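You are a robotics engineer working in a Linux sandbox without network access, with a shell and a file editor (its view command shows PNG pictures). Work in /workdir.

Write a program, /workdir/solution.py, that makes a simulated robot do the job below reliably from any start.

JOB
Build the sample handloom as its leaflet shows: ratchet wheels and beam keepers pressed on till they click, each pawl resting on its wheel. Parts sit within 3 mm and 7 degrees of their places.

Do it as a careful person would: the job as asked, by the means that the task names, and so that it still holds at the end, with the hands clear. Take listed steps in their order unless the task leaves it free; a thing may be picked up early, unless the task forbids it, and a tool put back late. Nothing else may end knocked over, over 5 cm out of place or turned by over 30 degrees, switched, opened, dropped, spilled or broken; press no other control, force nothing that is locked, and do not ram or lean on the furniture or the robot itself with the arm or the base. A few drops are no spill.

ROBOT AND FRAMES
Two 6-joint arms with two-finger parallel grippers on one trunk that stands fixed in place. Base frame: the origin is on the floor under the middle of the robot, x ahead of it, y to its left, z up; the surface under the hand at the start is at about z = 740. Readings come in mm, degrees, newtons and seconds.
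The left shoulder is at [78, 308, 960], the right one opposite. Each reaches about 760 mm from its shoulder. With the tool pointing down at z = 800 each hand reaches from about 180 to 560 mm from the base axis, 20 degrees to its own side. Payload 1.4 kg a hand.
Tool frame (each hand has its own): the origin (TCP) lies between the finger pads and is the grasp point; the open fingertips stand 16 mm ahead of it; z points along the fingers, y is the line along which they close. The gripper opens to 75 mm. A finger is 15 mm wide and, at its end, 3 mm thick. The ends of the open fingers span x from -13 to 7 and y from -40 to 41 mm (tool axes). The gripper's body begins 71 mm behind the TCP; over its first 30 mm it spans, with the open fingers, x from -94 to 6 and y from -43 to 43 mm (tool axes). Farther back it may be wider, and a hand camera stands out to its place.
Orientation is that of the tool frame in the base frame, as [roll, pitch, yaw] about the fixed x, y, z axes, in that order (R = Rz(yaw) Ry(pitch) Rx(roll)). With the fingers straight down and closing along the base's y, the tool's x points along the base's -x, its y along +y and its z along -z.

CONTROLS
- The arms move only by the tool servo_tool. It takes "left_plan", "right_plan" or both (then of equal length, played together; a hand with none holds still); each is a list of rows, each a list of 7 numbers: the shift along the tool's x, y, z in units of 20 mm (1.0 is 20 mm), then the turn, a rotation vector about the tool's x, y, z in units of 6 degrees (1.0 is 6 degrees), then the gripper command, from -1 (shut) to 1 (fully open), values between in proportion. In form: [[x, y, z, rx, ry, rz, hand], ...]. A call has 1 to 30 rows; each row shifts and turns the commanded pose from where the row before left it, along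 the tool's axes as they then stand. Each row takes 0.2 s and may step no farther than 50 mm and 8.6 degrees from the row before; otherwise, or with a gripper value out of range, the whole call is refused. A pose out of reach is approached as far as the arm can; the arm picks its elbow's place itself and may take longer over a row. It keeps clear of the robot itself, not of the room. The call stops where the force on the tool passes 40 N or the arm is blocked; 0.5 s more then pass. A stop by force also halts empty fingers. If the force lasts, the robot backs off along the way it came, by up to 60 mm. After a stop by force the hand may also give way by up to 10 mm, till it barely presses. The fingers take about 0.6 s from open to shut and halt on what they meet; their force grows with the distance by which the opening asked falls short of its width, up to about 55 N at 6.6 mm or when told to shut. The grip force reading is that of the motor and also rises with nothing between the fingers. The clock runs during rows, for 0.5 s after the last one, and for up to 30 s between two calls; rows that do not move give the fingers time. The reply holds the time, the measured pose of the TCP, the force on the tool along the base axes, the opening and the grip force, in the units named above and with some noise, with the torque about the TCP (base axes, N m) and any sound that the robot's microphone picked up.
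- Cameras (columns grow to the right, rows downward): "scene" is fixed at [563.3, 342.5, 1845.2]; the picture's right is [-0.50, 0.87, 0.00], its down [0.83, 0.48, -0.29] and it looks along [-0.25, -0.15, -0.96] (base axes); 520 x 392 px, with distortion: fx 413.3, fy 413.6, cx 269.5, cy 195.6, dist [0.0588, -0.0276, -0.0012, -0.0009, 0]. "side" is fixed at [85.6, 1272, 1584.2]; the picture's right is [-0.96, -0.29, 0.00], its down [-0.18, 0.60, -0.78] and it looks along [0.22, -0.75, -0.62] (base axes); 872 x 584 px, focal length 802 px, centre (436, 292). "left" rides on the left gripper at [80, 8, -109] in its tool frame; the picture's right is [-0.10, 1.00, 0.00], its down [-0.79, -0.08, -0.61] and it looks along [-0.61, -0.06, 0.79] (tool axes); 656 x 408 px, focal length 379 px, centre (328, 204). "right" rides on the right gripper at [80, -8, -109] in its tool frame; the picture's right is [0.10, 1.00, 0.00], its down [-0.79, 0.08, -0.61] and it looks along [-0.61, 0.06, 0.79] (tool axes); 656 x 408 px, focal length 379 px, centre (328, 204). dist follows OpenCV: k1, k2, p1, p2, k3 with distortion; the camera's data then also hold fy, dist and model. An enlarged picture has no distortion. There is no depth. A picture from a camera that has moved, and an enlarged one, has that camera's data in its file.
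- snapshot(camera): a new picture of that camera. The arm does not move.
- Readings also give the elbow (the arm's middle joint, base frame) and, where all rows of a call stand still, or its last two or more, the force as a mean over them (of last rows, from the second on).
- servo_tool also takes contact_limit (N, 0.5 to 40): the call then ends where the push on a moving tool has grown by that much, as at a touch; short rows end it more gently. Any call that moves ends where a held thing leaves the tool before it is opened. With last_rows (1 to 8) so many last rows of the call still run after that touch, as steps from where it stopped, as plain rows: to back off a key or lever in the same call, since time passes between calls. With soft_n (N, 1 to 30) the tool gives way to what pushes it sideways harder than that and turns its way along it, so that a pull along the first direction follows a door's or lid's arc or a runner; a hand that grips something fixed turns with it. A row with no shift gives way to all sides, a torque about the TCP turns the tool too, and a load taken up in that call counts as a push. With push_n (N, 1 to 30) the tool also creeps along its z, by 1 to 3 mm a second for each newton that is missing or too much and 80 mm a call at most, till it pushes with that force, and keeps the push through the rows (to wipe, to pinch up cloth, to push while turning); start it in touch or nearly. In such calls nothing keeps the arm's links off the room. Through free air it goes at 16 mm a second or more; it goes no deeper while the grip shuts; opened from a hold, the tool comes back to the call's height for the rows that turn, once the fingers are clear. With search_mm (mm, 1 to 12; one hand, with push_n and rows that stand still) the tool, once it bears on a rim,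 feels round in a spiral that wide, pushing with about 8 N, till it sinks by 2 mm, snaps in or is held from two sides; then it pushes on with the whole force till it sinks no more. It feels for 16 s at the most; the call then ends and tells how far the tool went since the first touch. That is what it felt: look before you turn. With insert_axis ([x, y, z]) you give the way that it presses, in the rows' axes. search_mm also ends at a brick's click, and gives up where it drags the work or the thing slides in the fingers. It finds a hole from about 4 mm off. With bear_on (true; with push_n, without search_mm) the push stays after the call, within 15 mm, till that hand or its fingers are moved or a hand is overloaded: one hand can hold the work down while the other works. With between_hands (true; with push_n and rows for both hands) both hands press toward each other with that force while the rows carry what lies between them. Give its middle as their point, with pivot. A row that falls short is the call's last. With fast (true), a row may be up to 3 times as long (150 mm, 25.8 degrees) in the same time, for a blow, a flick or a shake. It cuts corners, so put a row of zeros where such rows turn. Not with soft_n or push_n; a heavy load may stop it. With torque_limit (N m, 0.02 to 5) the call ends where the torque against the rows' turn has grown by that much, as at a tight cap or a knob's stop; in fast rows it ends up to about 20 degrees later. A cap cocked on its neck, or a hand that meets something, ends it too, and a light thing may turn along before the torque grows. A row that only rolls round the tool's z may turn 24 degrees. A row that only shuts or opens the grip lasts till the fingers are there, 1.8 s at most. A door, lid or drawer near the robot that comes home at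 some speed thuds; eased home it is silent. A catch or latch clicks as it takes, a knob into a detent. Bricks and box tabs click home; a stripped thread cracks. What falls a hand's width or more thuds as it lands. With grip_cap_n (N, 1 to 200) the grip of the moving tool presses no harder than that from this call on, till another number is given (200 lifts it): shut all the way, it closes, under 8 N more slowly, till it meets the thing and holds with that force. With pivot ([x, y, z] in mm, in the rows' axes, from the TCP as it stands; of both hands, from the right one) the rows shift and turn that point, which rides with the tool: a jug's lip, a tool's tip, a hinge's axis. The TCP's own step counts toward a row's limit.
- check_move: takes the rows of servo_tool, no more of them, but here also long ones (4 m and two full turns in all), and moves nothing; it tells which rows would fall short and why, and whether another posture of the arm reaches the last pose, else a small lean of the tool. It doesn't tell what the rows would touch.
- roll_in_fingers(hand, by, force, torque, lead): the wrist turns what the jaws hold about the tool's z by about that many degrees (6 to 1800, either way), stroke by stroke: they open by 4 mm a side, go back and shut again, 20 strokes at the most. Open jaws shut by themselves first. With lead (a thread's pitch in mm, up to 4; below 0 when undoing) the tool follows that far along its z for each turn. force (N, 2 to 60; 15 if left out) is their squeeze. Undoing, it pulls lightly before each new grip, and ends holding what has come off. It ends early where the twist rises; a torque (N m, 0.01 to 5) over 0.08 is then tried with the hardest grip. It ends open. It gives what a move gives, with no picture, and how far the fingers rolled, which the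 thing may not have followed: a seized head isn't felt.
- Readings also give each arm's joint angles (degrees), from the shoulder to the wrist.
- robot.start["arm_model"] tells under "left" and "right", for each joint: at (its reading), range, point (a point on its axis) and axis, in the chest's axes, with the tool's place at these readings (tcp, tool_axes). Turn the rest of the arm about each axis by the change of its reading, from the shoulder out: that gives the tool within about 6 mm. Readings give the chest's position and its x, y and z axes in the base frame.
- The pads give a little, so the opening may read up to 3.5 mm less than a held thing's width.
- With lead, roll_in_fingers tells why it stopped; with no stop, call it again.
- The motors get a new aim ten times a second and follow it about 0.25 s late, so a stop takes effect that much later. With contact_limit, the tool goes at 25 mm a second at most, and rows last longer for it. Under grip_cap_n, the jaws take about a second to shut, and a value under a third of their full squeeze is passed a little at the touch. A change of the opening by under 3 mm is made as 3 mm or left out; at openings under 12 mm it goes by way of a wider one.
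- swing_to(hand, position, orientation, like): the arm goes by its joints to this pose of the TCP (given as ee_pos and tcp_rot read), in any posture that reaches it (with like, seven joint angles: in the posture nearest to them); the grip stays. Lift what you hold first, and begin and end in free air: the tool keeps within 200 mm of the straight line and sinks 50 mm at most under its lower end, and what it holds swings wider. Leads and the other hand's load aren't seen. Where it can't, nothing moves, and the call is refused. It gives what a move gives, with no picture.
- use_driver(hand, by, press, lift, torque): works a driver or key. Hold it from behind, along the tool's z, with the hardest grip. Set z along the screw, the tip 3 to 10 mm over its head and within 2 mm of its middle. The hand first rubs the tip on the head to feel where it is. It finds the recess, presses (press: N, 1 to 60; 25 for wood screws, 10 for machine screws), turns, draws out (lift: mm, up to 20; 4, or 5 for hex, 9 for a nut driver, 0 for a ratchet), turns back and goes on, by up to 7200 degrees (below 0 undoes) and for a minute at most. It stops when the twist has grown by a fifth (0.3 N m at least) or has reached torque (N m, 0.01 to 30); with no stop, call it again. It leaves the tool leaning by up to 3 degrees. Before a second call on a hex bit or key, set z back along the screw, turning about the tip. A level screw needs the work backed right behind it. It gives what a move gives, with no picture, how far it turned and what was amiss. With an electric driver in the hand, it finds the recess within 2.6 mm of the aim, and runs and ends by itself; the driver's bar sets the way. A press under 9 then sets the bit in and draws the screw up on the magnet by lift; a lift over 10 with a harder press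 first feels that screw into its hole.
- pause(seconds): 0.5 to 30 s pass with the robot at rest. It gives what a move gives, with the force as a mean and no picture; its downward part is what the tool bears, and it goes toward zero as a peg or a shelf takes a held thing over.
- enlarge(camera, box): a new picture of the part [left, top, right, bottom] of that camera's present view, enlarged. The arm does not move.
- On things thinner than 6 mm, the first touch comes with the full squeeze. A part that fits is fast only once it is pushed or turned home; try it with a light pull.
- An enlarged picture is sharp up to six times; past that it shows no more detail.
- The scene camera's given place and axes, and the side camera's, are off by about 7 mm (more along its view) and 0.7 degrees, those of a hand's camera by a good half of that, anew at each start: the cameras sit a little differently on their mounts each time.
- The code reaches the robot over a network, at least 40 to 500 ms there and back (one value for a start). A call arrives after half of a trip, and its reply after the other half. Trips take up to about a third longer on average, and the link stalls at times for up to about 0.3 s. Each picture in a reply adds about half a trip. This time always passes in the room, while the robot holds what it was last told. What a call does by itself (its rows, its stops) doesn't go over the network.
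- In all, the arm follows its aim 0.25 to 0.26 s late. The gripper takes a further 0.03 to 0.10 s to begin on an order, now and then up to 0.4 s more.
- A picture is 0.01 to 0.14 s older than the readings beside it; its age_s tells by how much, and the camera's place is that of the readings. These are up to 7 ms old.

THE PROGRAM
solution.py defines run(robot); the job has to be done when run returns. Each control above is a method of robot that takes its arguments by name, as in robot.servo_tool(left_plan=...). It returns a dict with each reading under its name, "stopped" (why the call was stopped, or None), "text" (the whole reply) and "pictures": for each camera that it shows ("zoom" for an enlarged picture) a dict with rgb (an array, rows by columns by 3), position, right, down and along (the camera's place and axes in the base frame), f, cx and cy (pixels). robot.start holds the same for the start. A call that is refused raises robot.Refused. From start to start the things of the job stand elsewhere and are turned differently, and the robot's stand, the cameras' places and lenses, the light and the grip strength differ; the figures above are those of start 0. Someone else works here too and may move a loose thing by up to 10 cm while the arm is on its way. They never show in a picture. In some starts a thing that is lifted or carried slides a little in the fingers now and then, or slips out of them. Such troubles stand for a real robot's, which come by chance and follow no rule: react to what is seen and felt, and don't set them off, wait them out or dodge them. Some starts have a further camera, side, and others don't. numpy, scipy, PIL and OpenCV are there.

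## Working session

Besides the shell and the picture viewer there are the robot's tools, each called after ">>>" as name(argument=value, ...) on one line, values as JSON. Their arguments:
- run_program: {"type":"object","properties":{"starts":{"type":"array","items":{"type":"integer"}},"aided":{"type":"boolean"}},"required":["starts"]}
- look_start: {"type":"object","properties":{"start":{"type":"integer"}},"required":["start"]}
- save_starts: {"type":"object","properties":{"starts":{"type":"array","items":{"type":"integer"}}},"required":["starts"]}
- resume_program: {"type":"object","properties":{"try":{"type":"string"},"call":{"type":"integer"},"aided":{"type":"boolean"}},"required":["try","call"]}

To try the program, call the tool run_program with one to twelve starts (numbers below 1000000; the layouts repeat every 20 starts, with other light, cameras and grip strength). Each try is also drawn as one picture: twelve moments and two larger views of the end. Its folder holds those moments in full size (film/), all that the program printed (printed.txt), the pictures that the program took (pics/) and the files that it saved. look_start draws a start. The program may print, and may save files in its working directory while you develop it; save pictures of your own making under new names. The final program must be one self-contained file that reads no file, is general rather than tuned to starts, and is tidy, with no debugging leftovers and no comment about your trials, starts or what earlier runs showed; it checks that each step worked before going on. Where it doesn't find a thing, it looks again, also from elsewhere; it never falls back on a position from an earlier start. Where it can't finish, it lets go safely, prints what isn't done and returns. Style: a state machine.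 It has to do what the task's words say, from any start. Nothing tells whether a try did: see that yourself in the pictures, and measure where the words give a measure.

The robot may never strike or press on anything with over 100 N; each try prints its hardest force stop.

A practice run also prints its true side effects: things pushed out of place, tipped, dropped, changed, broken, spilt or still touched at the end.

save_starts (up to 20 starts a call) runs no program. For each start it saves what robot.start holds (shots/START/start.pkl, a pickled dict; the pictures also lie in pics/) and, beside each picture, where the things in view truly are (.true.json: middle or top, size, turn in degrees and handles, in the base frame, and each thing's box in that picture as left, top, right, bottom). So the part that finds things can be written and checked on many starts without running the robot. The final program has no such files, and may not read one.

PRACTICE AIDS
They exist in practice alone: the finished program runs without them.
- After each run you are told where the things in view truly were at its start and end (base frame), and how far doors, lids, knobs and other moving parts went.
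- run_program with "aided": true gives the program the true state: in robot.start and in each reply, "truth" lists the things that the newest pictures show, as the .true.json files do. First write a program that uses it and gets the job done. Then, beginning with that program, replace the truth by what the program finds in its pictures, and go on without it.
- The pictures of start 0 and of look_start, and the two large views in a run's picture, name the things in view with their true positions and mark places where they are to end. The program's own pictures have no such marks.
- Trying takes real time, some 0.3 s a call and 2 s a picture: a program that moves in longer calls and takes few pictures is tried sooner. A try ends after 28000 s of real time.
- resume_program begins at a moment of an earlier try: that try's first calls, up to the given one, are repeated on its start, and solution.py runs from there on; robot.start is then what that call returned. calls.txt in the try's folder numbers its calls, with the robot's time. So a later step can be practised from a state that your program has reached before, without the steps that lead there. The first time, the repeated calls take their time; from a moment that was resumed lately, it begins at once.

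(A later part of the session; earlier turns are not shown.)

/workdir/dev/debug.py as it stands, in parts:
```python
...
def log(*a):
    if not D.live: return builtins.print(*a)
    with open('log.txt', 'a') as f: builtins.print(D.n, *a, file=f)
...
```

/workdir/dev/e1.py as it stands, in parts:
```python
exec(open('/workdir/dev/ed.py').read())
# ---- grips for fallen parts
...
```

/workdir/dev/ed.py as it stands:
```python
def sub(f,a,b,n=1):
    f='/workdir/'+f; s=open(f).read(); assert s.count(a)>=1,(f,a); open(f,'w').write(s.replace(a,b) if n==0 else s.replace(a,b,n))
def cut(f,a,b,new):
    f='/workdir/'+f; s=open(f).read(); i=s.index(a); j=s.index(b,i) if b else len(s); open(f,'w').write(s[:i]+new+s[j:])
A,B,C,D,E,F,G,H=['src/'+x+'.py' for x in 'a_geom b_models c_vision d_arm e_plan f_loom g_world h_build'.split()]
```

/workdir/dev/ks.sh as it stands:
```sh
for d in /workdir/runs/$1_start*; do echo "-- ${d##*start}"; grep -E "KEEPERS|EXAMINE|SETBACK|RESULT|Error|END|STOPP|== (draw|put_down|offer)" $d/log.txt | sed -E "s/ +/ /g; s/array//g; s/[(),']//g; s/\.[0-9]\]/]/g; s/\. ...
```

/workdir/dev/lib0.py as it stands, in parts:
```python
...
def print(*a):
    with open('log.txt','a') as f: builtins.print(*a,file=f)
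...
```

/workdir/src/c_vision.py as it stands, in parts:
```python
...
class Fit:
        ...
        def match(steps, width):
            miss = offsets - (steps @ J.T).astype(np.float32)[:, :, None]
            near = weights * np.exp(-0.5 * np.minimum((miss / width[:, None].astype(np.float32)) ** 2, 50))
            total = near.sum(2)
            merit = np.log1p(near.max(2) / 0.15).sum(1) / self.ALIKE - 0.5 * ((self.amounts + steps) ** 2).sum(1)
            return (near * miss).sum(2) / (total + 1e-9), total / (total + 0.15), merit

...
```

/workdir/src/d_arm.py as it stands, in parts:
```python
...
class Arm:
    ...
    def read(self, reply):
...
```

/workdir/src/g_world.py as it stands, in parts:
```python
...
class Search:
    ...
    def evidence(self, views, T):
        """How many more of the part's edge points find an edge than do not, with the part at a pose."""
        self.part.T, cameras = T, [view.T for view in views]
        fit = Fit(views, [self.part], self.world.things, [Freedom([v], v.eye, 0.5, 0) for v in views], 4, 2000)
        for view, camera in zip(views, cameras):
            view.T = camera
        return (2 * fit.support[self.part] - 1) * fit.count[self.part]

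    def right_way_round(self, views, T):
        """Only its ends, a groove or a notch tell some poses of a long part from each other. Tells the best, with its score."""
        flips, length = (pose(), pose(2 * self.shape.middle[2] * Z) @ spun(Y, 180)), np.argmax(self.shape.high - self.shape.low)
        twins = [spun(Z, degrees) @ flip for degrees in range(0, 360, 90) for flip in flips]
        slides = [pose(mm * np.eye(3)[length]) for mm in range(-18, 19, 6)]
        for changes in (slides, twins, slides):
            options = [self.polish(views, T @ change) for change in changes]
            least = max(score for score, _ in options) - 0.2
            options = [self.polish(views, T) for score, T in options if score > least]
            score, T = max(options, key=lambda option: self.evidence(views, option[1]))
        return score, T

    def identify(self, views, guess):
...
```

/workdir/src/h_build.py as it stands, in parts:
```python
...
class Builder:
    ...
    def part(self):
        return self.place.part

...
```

View /workdir/v/a.png

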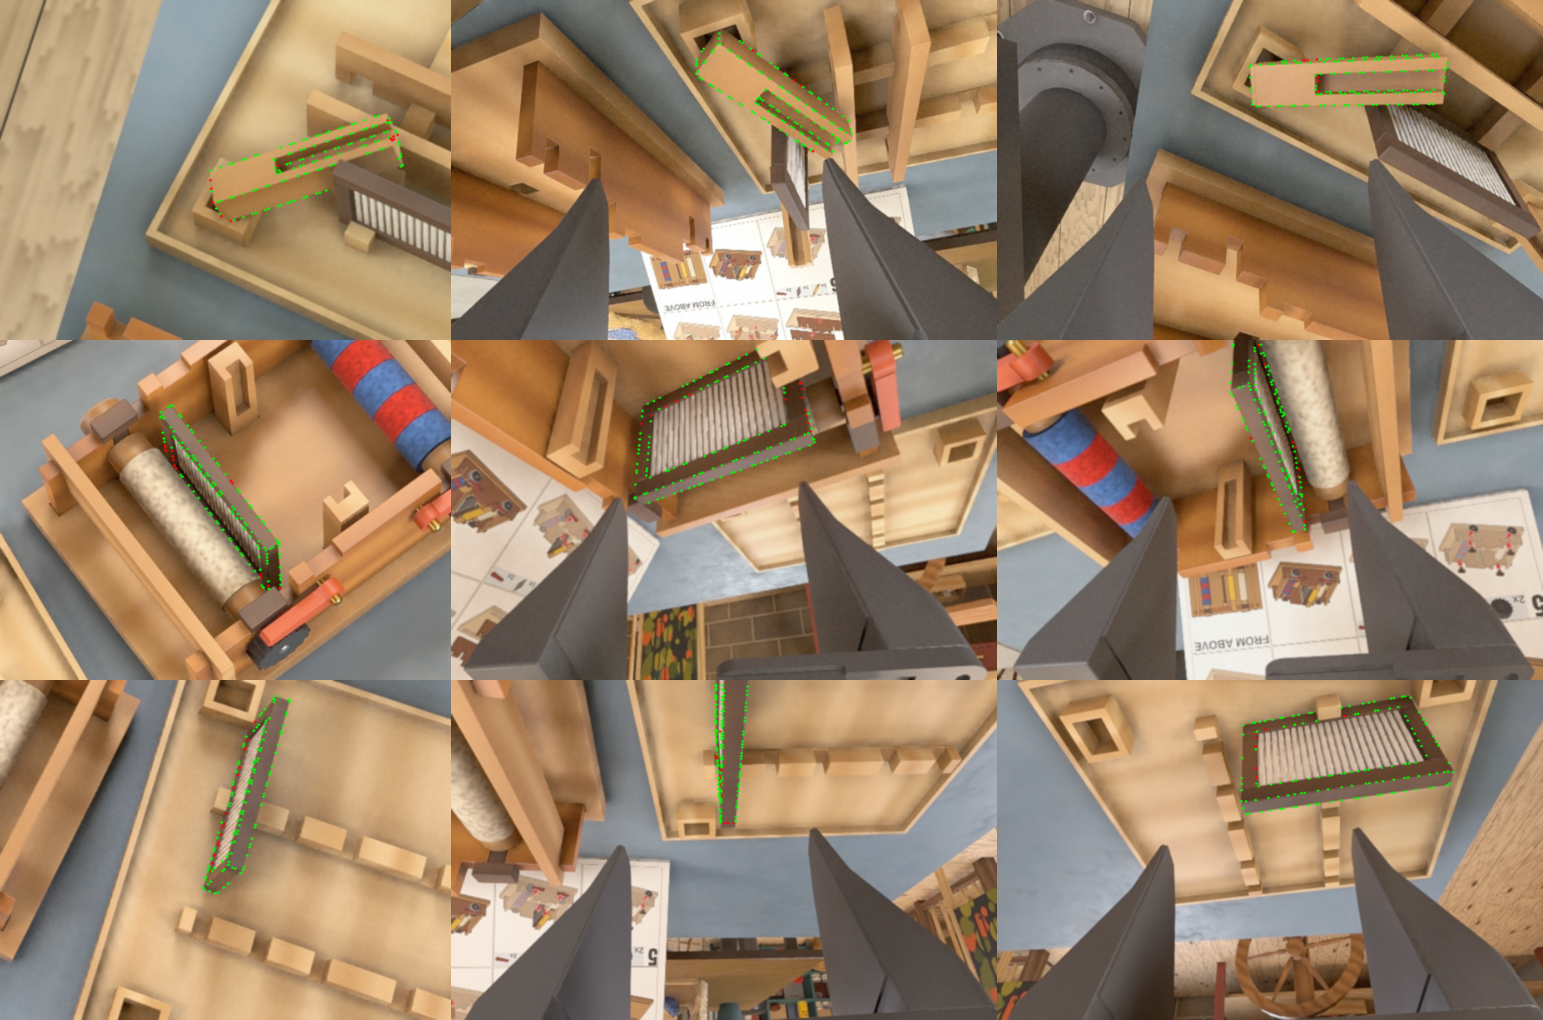

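```bash
cd /workdir; python3 - <<'E'
exec(open('/workdir/dev/ed.py').read())
sub(G,"""            score, T = max(options, key=lambda option: self.evidence(views, option[1]))
        return score, T
""","""            score, T = max(options, key=lambda option: self.evidence(views, option[1]))
        return score, T @ flips[int(self.part.name == 'heddle' and T[2, 2] < 0)]
""")
E
for s in 123 124; do echo "=== $s"; grep -E "SETBACK|EXAMINE|PLAN|STOPPED|ATTEMPT|EFFORT|== (put_down|offer|grasp|draw)" runs/053_start$s/log.txt | sed -E "s/array|'|\(|\)//g; s/ +/ /g" | cut -c1-130 | awk '$1>40 || /EFFORT|draw/' | grep -v "PLAN.*\[[a-z]*, place\]" | head -44; done; grep -o "base [0-9./]* \[[^]]*\]" runs/053_start123/log.txt | awk -F'[][]' '{split($2,a," "); if (a[1]^2+a[2]^2>25) print}' | head
```

```text
=== 123
34 EFFORT [338.9 251.9] 5 58.7
34 EFFORT [338.9 251.9] -175 1047.2
34 EFFORT [353.9 251.9] 5 9.7
85 ATTEMPT plain side True
99 == grasp pinned side clock 185 real 255
136 ATTEMPT pinned side True
150 == grasp post clock 266 real 311
195 ATTEMPT post False
213 ATTEMPT post False
258 ATTEMPT post False
317 ATTEMPT post False
342 ATTEMPT post False
444 ATTEMPT post False
488 ATTEMPT post False
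521 ATTEMPT post True
538 == grasp post clock 772 real 642
547 SETBACK INJECTED post [445.7 418.8 880.9] up [-0. 0. 1.]
550 SETBACK injected
570 EXAMINE 0.88, from, [441.2, 399.6, 774. ], to, [442.2, 399.7, 773. ], up, [1.0, 0.01, 0.0]
570 PLAN post 118.9 [left, put down]
570 PLAN post 6.7 [left, pass, right, place]
576 == grasp post clock 850 real 724
586 STOPPED stopped in row 6 left hand: the held thing left the tool; the commanded pose is now the measured one
586 SETBACK the left arm was stopped: stopped in row 6 left hand: the held thing left the tool; the commanded pose is now the meas
604 EXAMINE 0.86, from, [441.9, 400.2, 773.2], to, [439.9, 402.4, 772.9], up, [1.0, 0.0, 0.0]
604 PLAN post 118.0 [left, put down]
604 PLAN post 6.8 [left, pass, right, place]
607 == grasp post clock 921 real 831
615 PLAN post 116.8 [left, put down]
615 PLAN post 5.6 [left, pass, right, place]
615 == offer post clock 932 real 844
625 == grasp post clock 957 real 864
636 PLAN post 6.7 [right, pass, left, place]
636 == offer post clock 972 real 875
641 SETBACK the post is not where it was
649 PLAN post 6.9 [right, pass, left, place]
649 == offer post clock 990 real 894
654 == grasp post clock 998 real 899
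718 ATTEMPT post True
731 == grasp rail clock 1116 real 967
738 SETBACK INJECTED rail [320.8 623.7 785.2] up [-0. -0. 1.]
741 SETBACK injected
759 EXAMINE 0.89, from, [323.8, 624.5, 748.8], to, [320.6, 621.3, 768.4], up, [0.0, -1.0, -0.01]
759 PLAN rail 9.9 [left, pass, right, place]
=== 124
34 EFFORT [413. 216.7] 92 1074.7
34 EFFORT [413. 216.7] -88 68.4
34 EFFORT [428. 216.7] -88 8.0
97 ATTEMPT plain side True
111 == grasp pinned side clock 203 real 309
120 SETBACK INJECTED pinned side [382.4 609.4 781.9] up [-0. -0. 1.]
123 SETBACK injected
141 EXAMINE 0.36, from, [385.4, 614.1, 748.8], to, [393.5, 596.1, 782.5], up, [0.12, 0.99, 0.01]
149 EXAMINE 0.92, from, [385.6, 613. , 751.5], to, [381.3, 611.6, 769.4], up, [0.0, -1.0, -0.0]
149 PLAN pinned side 6.4 [left, pass, right, place]
154 == grasp pinned side clock 300 real 503
166 PLAN pinned side 6.3 [left, pass, right, place]
166 == offer pinned side clock 314 real 509
174 == grasp pinned side clock 331 real 519
198 STOPPED stopped in row 1 right hand: the arm was blocked; the commanded pose is now the measured one
198 SETBACK the right arm was stopped: stopped in row 1 right hand: the arm was blocked; the commanded pose is now the measured on
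225 ATTEMPT pinned side False
272 ATTEMPT pinned side True
282 == grasp post clock 483 real 621
331 ATTEMPT post True
337 PLAN post 7.1 [left, put down]
345 == grasp post clock 569 real 677
358 PLAN post 7.0 [left, put down]
358 == put_down post clock 583 real 687
375 == grasp post clock 609 real 703
418 ATTEMPT post True
431 == grasp rail clock 690 real 757
491 ATTEMPT rail True
501 == grasp rail clock 782 real 833
554 ATTEMPT rail True
base 0.97/720 [ 2.4 -9.5  0. ]
base 0.05/256 [ 0.4 -9.7  0. ]
base 0.31/135 [13.2  9.6 -6.8]
base 0.25/121 [-10.7  11.   -3.9]
```

```bash
cd /workdir; sed -n '/^34 == choose/,/^214 /p' runs/053_start123/log.txt | grep -vE "^[0-9]+ +(L|B[0-9])" | cut -c1-210 | head -70
```

```text
34 == choose  clock 73 real 179
34 == plan plain side clock 73 real 179
34    PLAN plain side 0.4 [('left', 'place')]
34 == spot plain side clock 73 real 179
37    fit 42  sc 81 cam [ 0.1 -0.3 -1.5] 0.3 | plain side 0.78/157 [ 1.  -0.6 -0.1] 0.3 | base 0.97/32 [-0.6  0.2  0. ] 0.1 | frame tray 0.48/153  0.6s
37    fit 43 W sc 82 cam [ 0.5 -0.1 -0.1] 0.1 | plain side 0.78/157 [ 0.1 -0.1 -0. ] 0.1 | base 0.97/29 [-0.1  0.2  0. ] 0.2 | frame tray 0.50/154  0.9s
37 == grasp plain side clock 96 real 187
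45 == weigh plain side clock 108 real 193
46    fit 44  sc 88 cam [-0.4 -0.5 -1.3] 0.2 | base 0.94/34 [0.2 0.5 0. ] 0.1 | frame tray 0.62/145 [0.  0.2 0. ] 0.1 | plain side 0.89/158 [ 0.2 -1.  -1.6] 0.3 0.8s
46 == plan plain side clock 108 real 194
46    PLAN plain side 0.1 [('left', 'place')]
46 == carry plain side clock 108 real 195
48    fit 45  sc 170 cam [ 0.   0.1 -0.2] 0.0 | fittings tray 0.99/90 [ 0.4 -0.2  0. ] 0.1 | base 0.81/156 [ 0.2 -0.8  0. ] 0.3 | frame tray 0.91/158  | plain side 0.92/158 [ 0.4 -0.  -0.5] 0.1 0.8s
49 == insert plain side clock 122 real 206
55    fit 46  sc 422 cam [ 0.7 -0.2  0.3] 0.3 | fittings tray 0.94/133 [-0.6  0.1  0. ] 0.0 | base 0.90/456 [ 0.4 -0.3  0. ] 0.0 | frame tray 0.89/346  | plain side 0.93/484 [-1.  -0.8  0.9] 0.5 2.5s
55     measure shift [0. 0. 0.] at [ 1.3  3.6 27.7] tilt [11.8 -0.6 -0. ] F [ 3.6 -1.6 -2.3] 
57     hover [-1 -1] at [ 2.7  4.1 23.7] tilt [11.9 -0.9 -0.1] F [-0.2  0.3 -1.2] 
85     ATTEMPT plain side True
86 == release plain side clock 165 real 243
88 == check plain side clock 168 real 245
91    fit 47  sc 399 cam [ 0.2 -0.  -0.1] 0.1 | plain side 0.92/350 [-0.4  0.7  0.5] 0.3 | fittings tray 0.98/178 [ 0.2 -0.1  0. ] 0.0 | base 0.92/464  | frame tray 0.91/331  1.4s
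91    placed 0.7 0.3
91    play plai[-0.3  0.5  0.5]
91 == choose plain side clock 168 real 248
91 == plan pinned side clock 168 real 248
91    PLAN pinned side 0.1 [('left', 'place')]
91 == spot pinned side clock 168 real 248
95    fit 48  sc 115 cam [ 0.1  0.1 -1.7] 0.1 | pinned side 0.93/162 [-0.  -0.2 -0.1] 0.2 | base 0.83/64 [-0.4 -0.1  0. ] 0.1 | frame tray 0.69/157  | plain side 1.00/32  0.3s
99    fit 49  sc 117 cam [-0.3  0.4 -0.4] 0.2 | pinned side 0.92/160 [ 0.1 -0.  -0.1] 0.1 | base 0.86/71 [ 0.  -0.1  0. ] 0.0 | frame tray 0.63/158  | plain side 0.98/46  0.4s
99 == grasp pinned side clock 185 real 255
109 == weigh pinned side clock 199 real 262
110    fit 50  sc 108 cam [ 0.   0.  -0.6] 0.1 | base 0.83/71 [-0.   0.4  0. ] 0.0 | frame tray 0.73/156 [ 0.  -0.4  0. ] 0.0 | plain side 0.97/35  | pinned side 0.88/139 [ 1.6 -0.2 -0.6] 0.2 0.6s
110 == plan pinned side clock 199 real 264
110    PLAN pinned side 0.0 [('left', 'place')]
110 == carry pinned side clock 199 real 264
112    fit 51  sc 168 cam [-0.6 -0.2  0.2] 0.2 | fittings tray 0.92/153 [0.5 0.  0. ] 0.0 | base 0.86/108 [ 0.3 -0.1  0. ] 0.1 | plain side 0.93/142  | pinned side 0.98/141 [-1.3  0.  -0. ] 0.5 0.6s
113 == insert pinned side clock 214 real 275
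119    fit 52  sc 440 cam [ 0.6  0.  -0.8] 0.1 | fittings tray 0.86/389 [-0.5  0.6  0. ] 0.0 | base 0.83/415 [ 0.2 -0.   0. ] 0.1 | frame tray 0.80/5  | plain side 0.93/345  | pinned side 0.90/468 [ 0.4 -0.4  0
119     measure shift [0. 0. 0.] at [ 3.2  3.3 25.9] tilt [11.8 -0.9  0.1] F [ 2.7 -1.3 -1.7] 
120     hover [-1 -1] at [ 3.2  3.1 25.3] tilt [11.7 -1.2  0.1] F [-0.8 -0.1 -1. ] 
136     ATTEMPT pinned side True
137 == release pinned side clock 243 real 298
139 == check pinned side clock 246 real 299
142    fit 53  sc 459 cam [0.7 0.9 0.6] 0.1 | pinned side 0.90/373 [ 0.5  0.4 -0.2] 0.2 | fittings tray 0.92/384 [-0.1  0.2  0. ] 0.0 | base 0.89/414  | frame tray 0.75/12  | plain side 0.89/410  2.5s
142    placed 0.8 0.2
142    play plai[-0.1  0.4 -0. ] pinn[ 0.7  0.2 -0.2]
142 == choose pinned side clock 246 real 303
142 == plan post clock 246 real 304
142    PLAN post 0.0 [('left', 'place')]
142 == spot post clock 246 real 304
146    fit 54  sc 82 cam [ 0.5  0.3 -0.6] 0.2 | post 0.92/95 [-0.9 -1.  -0. ] 0.7 | base 1.00/8 [ 0.1 -0.1  0. ] 0.0 | frame tray 0.96/161  0.2s
150    fit 55  sc 81 cam [ 0.1 -0.1  0. ] 0.1 | post 0.96/96 [-0.1 -0.  -0.1] 0.3 | base 1.00/6 [-0.2  0.1  0. ] 0.0 | frame tray 0.90/158  0.2s
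150 == grasp post clock 266 real 311
158 == weigh post clock 278 real 315
159    fit 56  sc 76 cam [-0.2 -0.  -0.4] 0.1 | base 0.86/7 [0.  0.3 0. ] 0.1 | frame tray 0.92/159 [ 0.2 -0.3  0. ] 0.0 | post 0.72/108 [ 0.4  0.5 -3.3] 3.0 0.3s
159 == plan post clock 278 real 316
159    PLAN post 0.1 [('left', 'place')]
159 == carry post clock 278 real 316
162    fit 57  sc 116 cam [0.3 1.3 0.2] 0.4 | base 0.93/108 [-0.3 -0.8  0. ] 0.1 | plain side 0.93/163 [-0.7 -0.5  0. ] 0.2 | pinned side 0.94/79  | post 0.53/76 [0.4 0.3 2.2] 0.3 1.0s
164 == insert post clock 301 real 336
168    fit 58  sc 331 cam [ 1.3  0.4 -0.5] 0.2 | base 0.74/376 [0.8 0.1 0. ] 0.1 | frame tray 0.72/167 [ 0.5 -0.3  0. ] 0.0 | plain side 0.78/480  | pinned side 0.90/198  | post 0.53/229 [ -0.2   2.2 -14.5] 1.0
171    fit 59  sc 382 cam [ 0.  -0.2  0.2] 0.1 | base 0.91/375 [0.1 0.  0. ] 0.0 | frame tray 0.94/154 [0.5 0.1 0. ] 0.1 | plain side 0.93/478  | pinned side 0.94/194  | post 0.58/235 [-0.5 -1.9  2.4] 3.3 7.0s
171     measure shift [0. 0. 0.] at [-5.1  0.9 16.5] tilt [ 0.7  4.5 -0.4] F [-2.2  0.7 -0.9] 
174     hover [ 1 -1] at [-5.   4.9 27. ] tilt [4.1 4.1 0.4] F [-4.2  0.8 -1.3] 
184    TEXT ['left hand out of reach, approached as far as the arm can: row 1 (row 1: the arm would meet the other arm; short by 3.0 mm and 1.0 degrees)'] {'stopped': None}
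187    TEXT ['left hand out of reach, approached as far as the arm can: row 1 (row 1: the arm would meet the other arm; short by 3.0 mm and 1.0 degrees)'] {'stopped': None}
189    TEXT ['left hand out of reach, approached as far as the arm can: row 1 (row 1: the arm would meet the other arm; short by 3.0 mm and 1.0 degrees)'] {'stopped': None}
190    TEXT ['left hand out of reach, approached as far as the arm can: row 1 (row 1: the arm would meet the other arm; short by 3.0 mm and 1.0 degrees)'] {'stopped': None}
195     ATTEMPT post False
199    TEXT ['left hand out of reach, approached as far as the arm can: row 1 (row 1: the arm would meet the other arm; short by 8.0 mm and 2.0 degrees)'] {'stopped': None}
```

View /workdir/runs/053_start123/film.png

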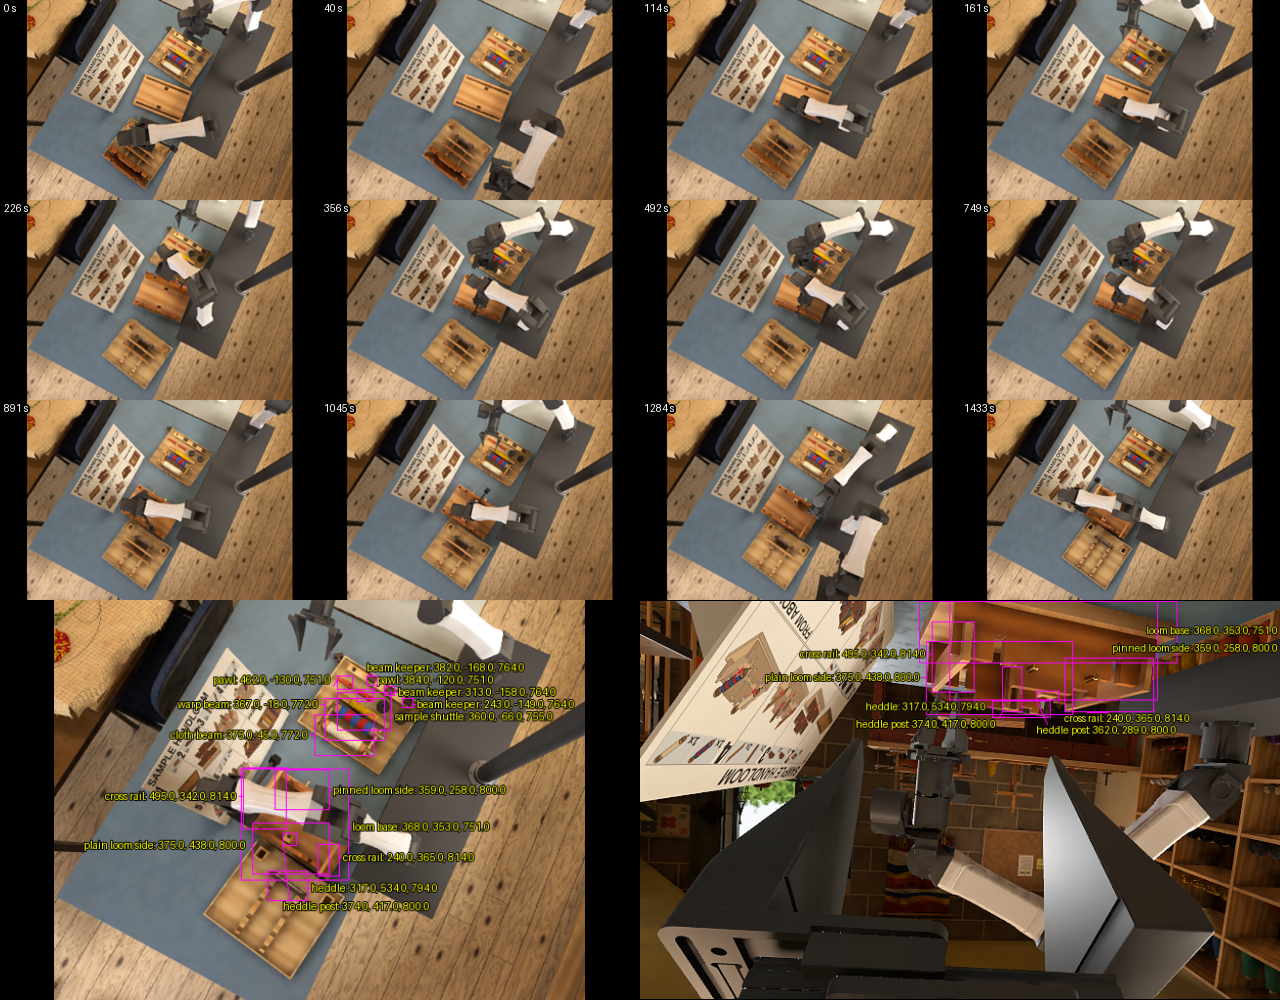

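```bash
cd /workdir; sed -n '/^521 /,/^570 /p' runs/053_start123/log.txt | grep -vE "^[0-9]+ +(L|B[0-9]|GUESS)" | cut -c1-200 | head -40; echo; sed -n '/^171 /,/^521 /p' runs/053_start123/log.txt | grep -vE "^[0-9]+ +(L|B[0-9])" | sed -E 's/left hand out of reach, approached as far as the arm can//; s/base.*post/../' | cut -c1-150 | awk '/TEXT/{n++; if(n%8) next} 1' | head -50; grep -l "meet the other arm" runs/05[0-3]*/log.txt | xargs grep -c "meet the other arm"
```

```text
521     ATTEMPT post True
522 == release post clock 746 real 624
524    TEXT ['left hand out of reach, approached as far as the arm can: row 1 (row 1: the arm would meet the other arm; short by 4.0 mm and 0.0 degrees)'] {'stopped': None}
524 == check post clock 749 real 625
527    fit 68  sc 356 cam [0.1 1.1 0.2] 0.3 | post 0.56/243 [ 0.2 -0.5 -2.9] 1.2 | base 0.87/398 [-0.  0.  0.] 0.0 | frame tray 0.95/111  | plain side 0.91/476  | pinned side 0.93/182  2.8s
527    placed 3.0 1.2
527    play plai[-0.  -0.4  0. ] pinn[ 0.2 -0.  -0. ] post[-0.1  0.5 -2.9]
527 == choose post clock 749 real 629
527 == plan post clock 749 real 629
527    PLAN post 1.0 [('left', 'place')]
527 == spot post clock 749 real 629
532    fit 69  sc 71 cam [ 0.1 -1.1 -0. ] 0.4 | post 0.81/121 [ 2.5  9.5 -0.1] 1.3 | base 0.06/135 [0.6 0.3 0. ] 0.2 | frame tray 0.61/163  | plain side 0.13/139  | pinned side 0.04/72  1.1s
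532    fit 70 W sc 94 cam [0.6 0.1 1.6] 1.3 | post 0.84/116 [ 0.7 -3.1 -0.2] 1.3 | base 0.09/133 [ 0.6 -1.1  0. ] 1.1 | frame tray 0.88/161  | plain side 0.13/145  | pinned side 0.09/79  1.3s
538    fit 71  sc 100 cam [-1.4 -1.3 -0.6] 1.0 | post 0.86/158 [ 0.5 -2.7  0. ] 0.8 | base 0.12/145 [-2.2  0.8  0. ] 1.6 | frame tray 0.89/158  | plain side 0.10/158  0.6s
538    fit 72 W sc 110 cam [ 0.3 -3.3  0.2] 0.3 | post 0.85/158 [ 0.  -2.7 -0. ] 0.4 | base 0.23/144 [-0.7  4.6  0. ] 1.0 | frame tray 0.88/158  | plain side 0.11/158  1.1s
538 == grasp post clock 772 real 642
545 == weigh post clock 783 real 646
546    fit 73  sc 99 cam [-1.5  2.8 -0.6] 0.3 | base 0.11/133 [ 2.4 -2.7  0. ] 1.1 | frame tray 0.94/156 [-1.1  0.8  0. ] 0.2 | plain side 0.09/157  | post 0.86/160 [-1.   2.3 -0.3] 0.5 0.9s
546    fit 74 W sc 108 cam [-0.2  1.4 -2.7] 0.5 | base 0.13/131 [-0.6 -2.3  0. ] 0.6 | frame tray 0.95/157 [0.1 0.9 0. ] 0.3 | plain side 0.11/158  | post 0.86/160 [ 0.9  1.4 -1.8] 0.5 1.0s
546 == plan post clock 783 real 649
546    PLAN post 0.3 [('left', 'place')]
546 == carry post clock 783 real 649
547    SETBACK INJECTED post [445.7 418.8 880.9] up [-0.  0.  1.]
550    SETBACK injected
550 == recover post clock 792 real 653
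555 == search post clock 798 real 656
557    fit 75  sc 344 cam [-0.  0. -0.] 0.0 | fittings tray 0.91/264 [ 0.1 -0.3  0. ] 0.1 | cloth beam 0.85/179 [-0.1 -0.3  0. ] 0.1 | warp beam 0.83/256  | shuttle 0.78/139  | wheel 0.89/61  | wheel 
558    fit 76  sc 22 cam [-0.  0. -0.] 0.0 | base 0.05/256 [ 0.4 -9.7  0. ] 0.8 | plain side 0.16/211 [-0.8 -9.8  0. ] 0.8 | pinned side 0.02/259  | post 0.27/26  0.7s
559    fit 77  sc 103 cam [-0.  0. -0.] 0.0 | base 0.91/186 [-1.1 -0.4  5.9] 1.2 | plain side 0.88/68 [ 0.8 -0.3  5.5] 1.2 | pinned side 0.80/79  | post 1.00/12  0.3s
559    fit 78  sc 27 cam [-0.  0. -0.] 0.0 | base 0.31/135 [13.2  9.6 -6.8] 0.3 | plain side 0.24/83 [13.1  9.5 -6.9] 0.3 | pinned side 0.23/73  | post 0.25/12  0.3s
559    fit 79  sc 25 cam [-0.  0. -0.] 0.0 | base 0.24/125 [ 1.7  3.7 -1.4] 2.3 | plain side 0.32/66 [ 3.6  0.8 -1. ] 2.3 | pinned side 0.24/95  | post 0.08/12  0.4s
559    fit 80  sc 21 cam [-0.  0. -0.] 0.0 | base 0.25/121 [-10.7  11.   -3.9] 0.4 | plain side 0.24/66 [-10.6  10.6  -3.6] 0.4 | pinned side 0.17/81  | post 0.55/11  0.3s
560    fit 81  sc 177 cam [-0.  0. -0.] 0.0 | base 0.74/250 [ 1.1 -1.1  0. ] 0.1 | plain side 0.49/199 [ 1.3 -1.1 -0. ] 0.1 | pinned side 0.88/241  | post 0.90/31  0.6s
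561    fit 82  sc 221 cam [-0.  0. -0.] 0.0 | frame tray 0.91/271 [-1.5  3.3  0. ] 0.1 | rail 0.99/152 [-1.5  3.3  0. ] 0.1 | rail 0.84/148  | heddle 0.99/141  0.6s
566    fit 83  sc 143 cam [ 0.4 -0.3 -0. ] 0.3 | base 0.95/83 [-0.1  0.4  0. ] 0.0 | frame tray 0.94/17 [-0.3  0.   0. ] 0.1 | plain side 0.72/162  | pinned side 0.93/152  | post 0.70/149  0.4s
569    fit 84  sc 195 cam [0.7 0.8 0.3] 0.2 | fittings tray 0.93/161 [ 0.1 -0.6  0. ] 0.1 | base 0.65/147 [-0.3 -0.5  0. ] 0.2 | plain side 0.99/162  | pinned side 0.97/154  | post 1.00/20  0.2s
570    ident 24s [(133, 142), (83, 88), (123, 135)]

171    fit 59  sc 382 cam [ 0.  -0.2  0.2] 0.1 | .. 0.58/235 [-0.5 -1.9  2.4] 3.3 7.0s
171     measure shift [0. 0. 0.] at [-5.1  0.9 16.5] tilt [ 0.7  4.5 -0.4] F [-2.2  0.7 -0.9] 
174     hover [ 1 -1] at [-5.   4.9 27. ] tilt [4.1 4.1 0.4] F [-4.2  0.8 -1.3] 
195     ATTEMPT post False
202    TEXT [': row 1 (row 1: the arm would meet the other arm; short by 11.0 mm and 3.0 degrees)'] {'stopped': None}
205    fit 60  sc 383 cam [ 0.1 -1.2 -0.3] 0.3 | .. 0.66/218 [  0.2 -10.1  -0.9] 9.3 4.0s
205     measure shift [0. 0. 0.] at [ 1.3  8.  33.7] tilt [-1.3 -3.5 -0.3] F [ 2.2 -1.  -1.1] 
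210     hover [-1 -1] at [ 1.3  8.1 33.8] tilt [-1.3 -3.5 -0.3] F [ 1.6 -1.1  0.2] 
213     ATTEMPT post False
223    fit 61  sc 375 cam [-0.1  1.2  0.4] 0.4 | .. 0.66/245 [ 0.7  0.9 -0. ] 1.2 2.4s
223     measure shift [0. 0. 0.] at [-2.4 -3.3 30. ] tilt [-4.7  3.8  0.1] F [-1.5  0.6 -0.4] 
226     hover [1 1] at [-5.  -3.5 26.3] tilt [-3.9  4.2  0.3] F [ 1.3 -0.2 -0.2] 
258     ATTEMPT post False
265    TEXT [': row 1 (row 1: the arm would meet the other arm; short by 8.0 mm and 2.0 degrees)'] {'stopped': None}
268    fit 62  sc 361 cam [-0.  -0.6  0.1] 0.3 | .. 0.64/221 [-0.2 -1.   0.5] 0.8 3.5s
268     measure shift [0. 0. 0.] at [-13.6  -4.7  25.9] tilt [-4.5 -1.3  0.6] F [ 1.   0.2 -0.9] 
273     hover [-1  1] at [-5.  -3.2 24.6] tilt [-4.1 -2.3  0.2] F [-1.  -0.3 -1.2] 
317     ATTEMPT post False
322    TEXT [': row 1 (row 1: the arm would meet the other arm; short by 10.0 mm and 2.0 degrees)'] {'stopped': None}
327    fit 63  sc 332 cam [0.8 0.4 0.9] 0.5 | fittings tray 1.00/9 [ 0.4 -0.3  0. ] 0.1 | .. 0.50/242 [1.9 3.4 0.4] 2.7 2.8s
330    fit 64  sc 329 cam [-0.1  0.1 -0. ] 0.0 | fittings tray 0.89/9 [0.1 0.1 0. ] 0.0 | .. 0.51/242 [-0.   0.  -0.1] 0.4 3.7s
330     measure shift [0. 0. 0.] at [-40.2  -5.   17.4] tilt [-0.6  2.1 -0.2] F [ 2.3 -0.2  1.9] 
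335     hover [ 1 -1] at [-40.2  -5.4  17. ] tilt [-1.7  2.   0.1] F [-0.8  0.8  3.1] 
342     ATTEMPT post False
347    TEXT [': row 1 (row 1: the arm would meet the other arm; short by 9.0 mm and 1.0 degrees)'] {'stopped': None}
352    fit 65  sc 347 cam [-0.8 -0.7 -0.5] 0.5 | .. 0.56/226 [-2.5 -2.5  0.2] 1.5 2.6s
352     measure shift [0. 0. 0.] at [-22.1  -8.6  17.8] tilt [-1.4 -2.7  0.3] F [-1.2 -0.5  0.8] 
357     hover [-1 -1] at [-14.7  -5.4  17.8] tilt [-0.3 -4.2  0.8] F [-0.6 -0.3  2.4] 
444     ATTEMPT post False
445    TEXT [': row 4 (row 4: the arm would meet the other arm; short by 4.0 mm and 1.0 degrees)'] {'stopped': None}
454    fit 66  sc 360 cam [-0.2  1.1 -0.2] 0.3 | .. 0.63/248 [0.7 1.6 1.2] 0.4 1.0s
454     measure shift [0. 0. 0.] at [-3.5 -5.8 30.1] tilt [-4.8  4.1 -0.1] F [ 4.2 -0.6 -0.5] 
456     hover [1 1] at [-3.8 -6.1 28.1] tilt [-4.6  4.1 -0.1] F [-0.8 -0.7  0.3] 
488     ATTEMPT post False
498    fit 67  sc 351 cam [ 0.2 -1.   0. ] 0.3 | .. 0.61/217 [-0.6 -0.4 -0.1] 1.1 1.8s
498     measure shift [0. 0. 0.] at [-3.7 -4.  27.8] tilt [-3.4 -2.7  0.3] F [ 0.2 -0.4 -1.1] 
501     hover [-1  1] at [ 2.9 -4.3 26.7] tilt [-4.  -3.9  0.1] F [-0.  -0.3 -1.2] 
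runs/053_start123/log.txt:44
runs/053_start137/log.txt:2
```

```bash
cd /workdir; grep -c "loom is not where" runs/0[45]*/log.txt | grep -v ":0" | tr '\n' ' '; python3 - <<'E'
import re,glob,collections
for f in sorted(glob.glob('/workdir/runs/05[0-3]*/log.txt')+glob.glob('/workdir/runs/04[5-9]*/log.txt')):
    st=''; hits=[]; L=open(f).read().split('\n')
    for i,l in enumerate(L):
        m=re.match(r'(\d+) == (\w+)',l)
        if m: st=m[2]
        if ' fit ' in l and st in('spot','weigh','carry','insert','check','press','put_down','offer','inspect') and not (i+1<len(L) and ' W sc' in L[i+1]):
            d=[(n.strip(),float(s),int(c)) for n,s,c in re.findall(r'\| ([a-z ]+) ([\d.]+)/(\d+)',l)]
            for h in('base','frame tray','fittings tray'):
                g=[x for x in d if x[0]==h]
                if g and g[0][2]>60 and g[0][1]<0.36: hits.append('%s:%s %s %.2f/%d'%(l.split()[0],st,h[:3],g[0][1],g[0][2]))
    if hits: print(f.split('/')[-2],len(hits),hits[:5])
E
```

```text
046_start24 8 ['986:insert bas 0.09/190', '998:insert bas 0.05/146', '1009:insert bas 0.00/162', '1024:insert bas 0.00/144', '1031:weigh bas 0.00/148']
046_start27 1 ['31:spot fra 0.30/161']
046_start28 1 ['69:weigh fra 0.22/129']
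046_start30 3 ['732:spot fit 0.35/164', '1167:spot fit 0.33/130', '1170:spot fit 0.26/140']
049_start45 1 ['1361:check fra 0.30/64']
049_start52 6 ['881:carry fit 0.07/165', '888:insert fit 0.07/247', '913:insert fit 0.12/186', '922:press fit 0.09/157', '940:check fit 0.06/154']
049_start58 8 ['52:spot fra 0.06/157', '58:spot fra 0.06/154', '61:spot fra 0.31/150', '510:spot fra 0.32/151', '512:spot fra 0.29/159']
050_start60 1 ['1522:insert fit 0.33/106']
050_start77 1 ['3304:insert fit 0.27/110']
050_start79 3 ['1229:weigh fit 0.30/94', '1230:weigh fit 0.35/95', '1232:put_down fit 0.31/93']
051_start77 1 ['1313:insert fit 0.32/116']
051_start86 1 ['1387:insert fit 0.26/82']
051_start98 2 ['37:spot fra 0.30/160', '49:weigh fra 0.31/143']
052_start111 1 ['1165:insert bas 0.26/108']
052_start114 1 ['367:spot fra 0.16/165']
052_start98 4 ['37:spot fra 0.31/156', '333:carry bas 0.14/91', '342:insert bas 0.23/270', '345:insert bas 0.25/265']
053_start123 3 ['532:spot bas 0.09/133', '538:spot bas 0.23/144', '546:weigh bas 0.13/131']
```

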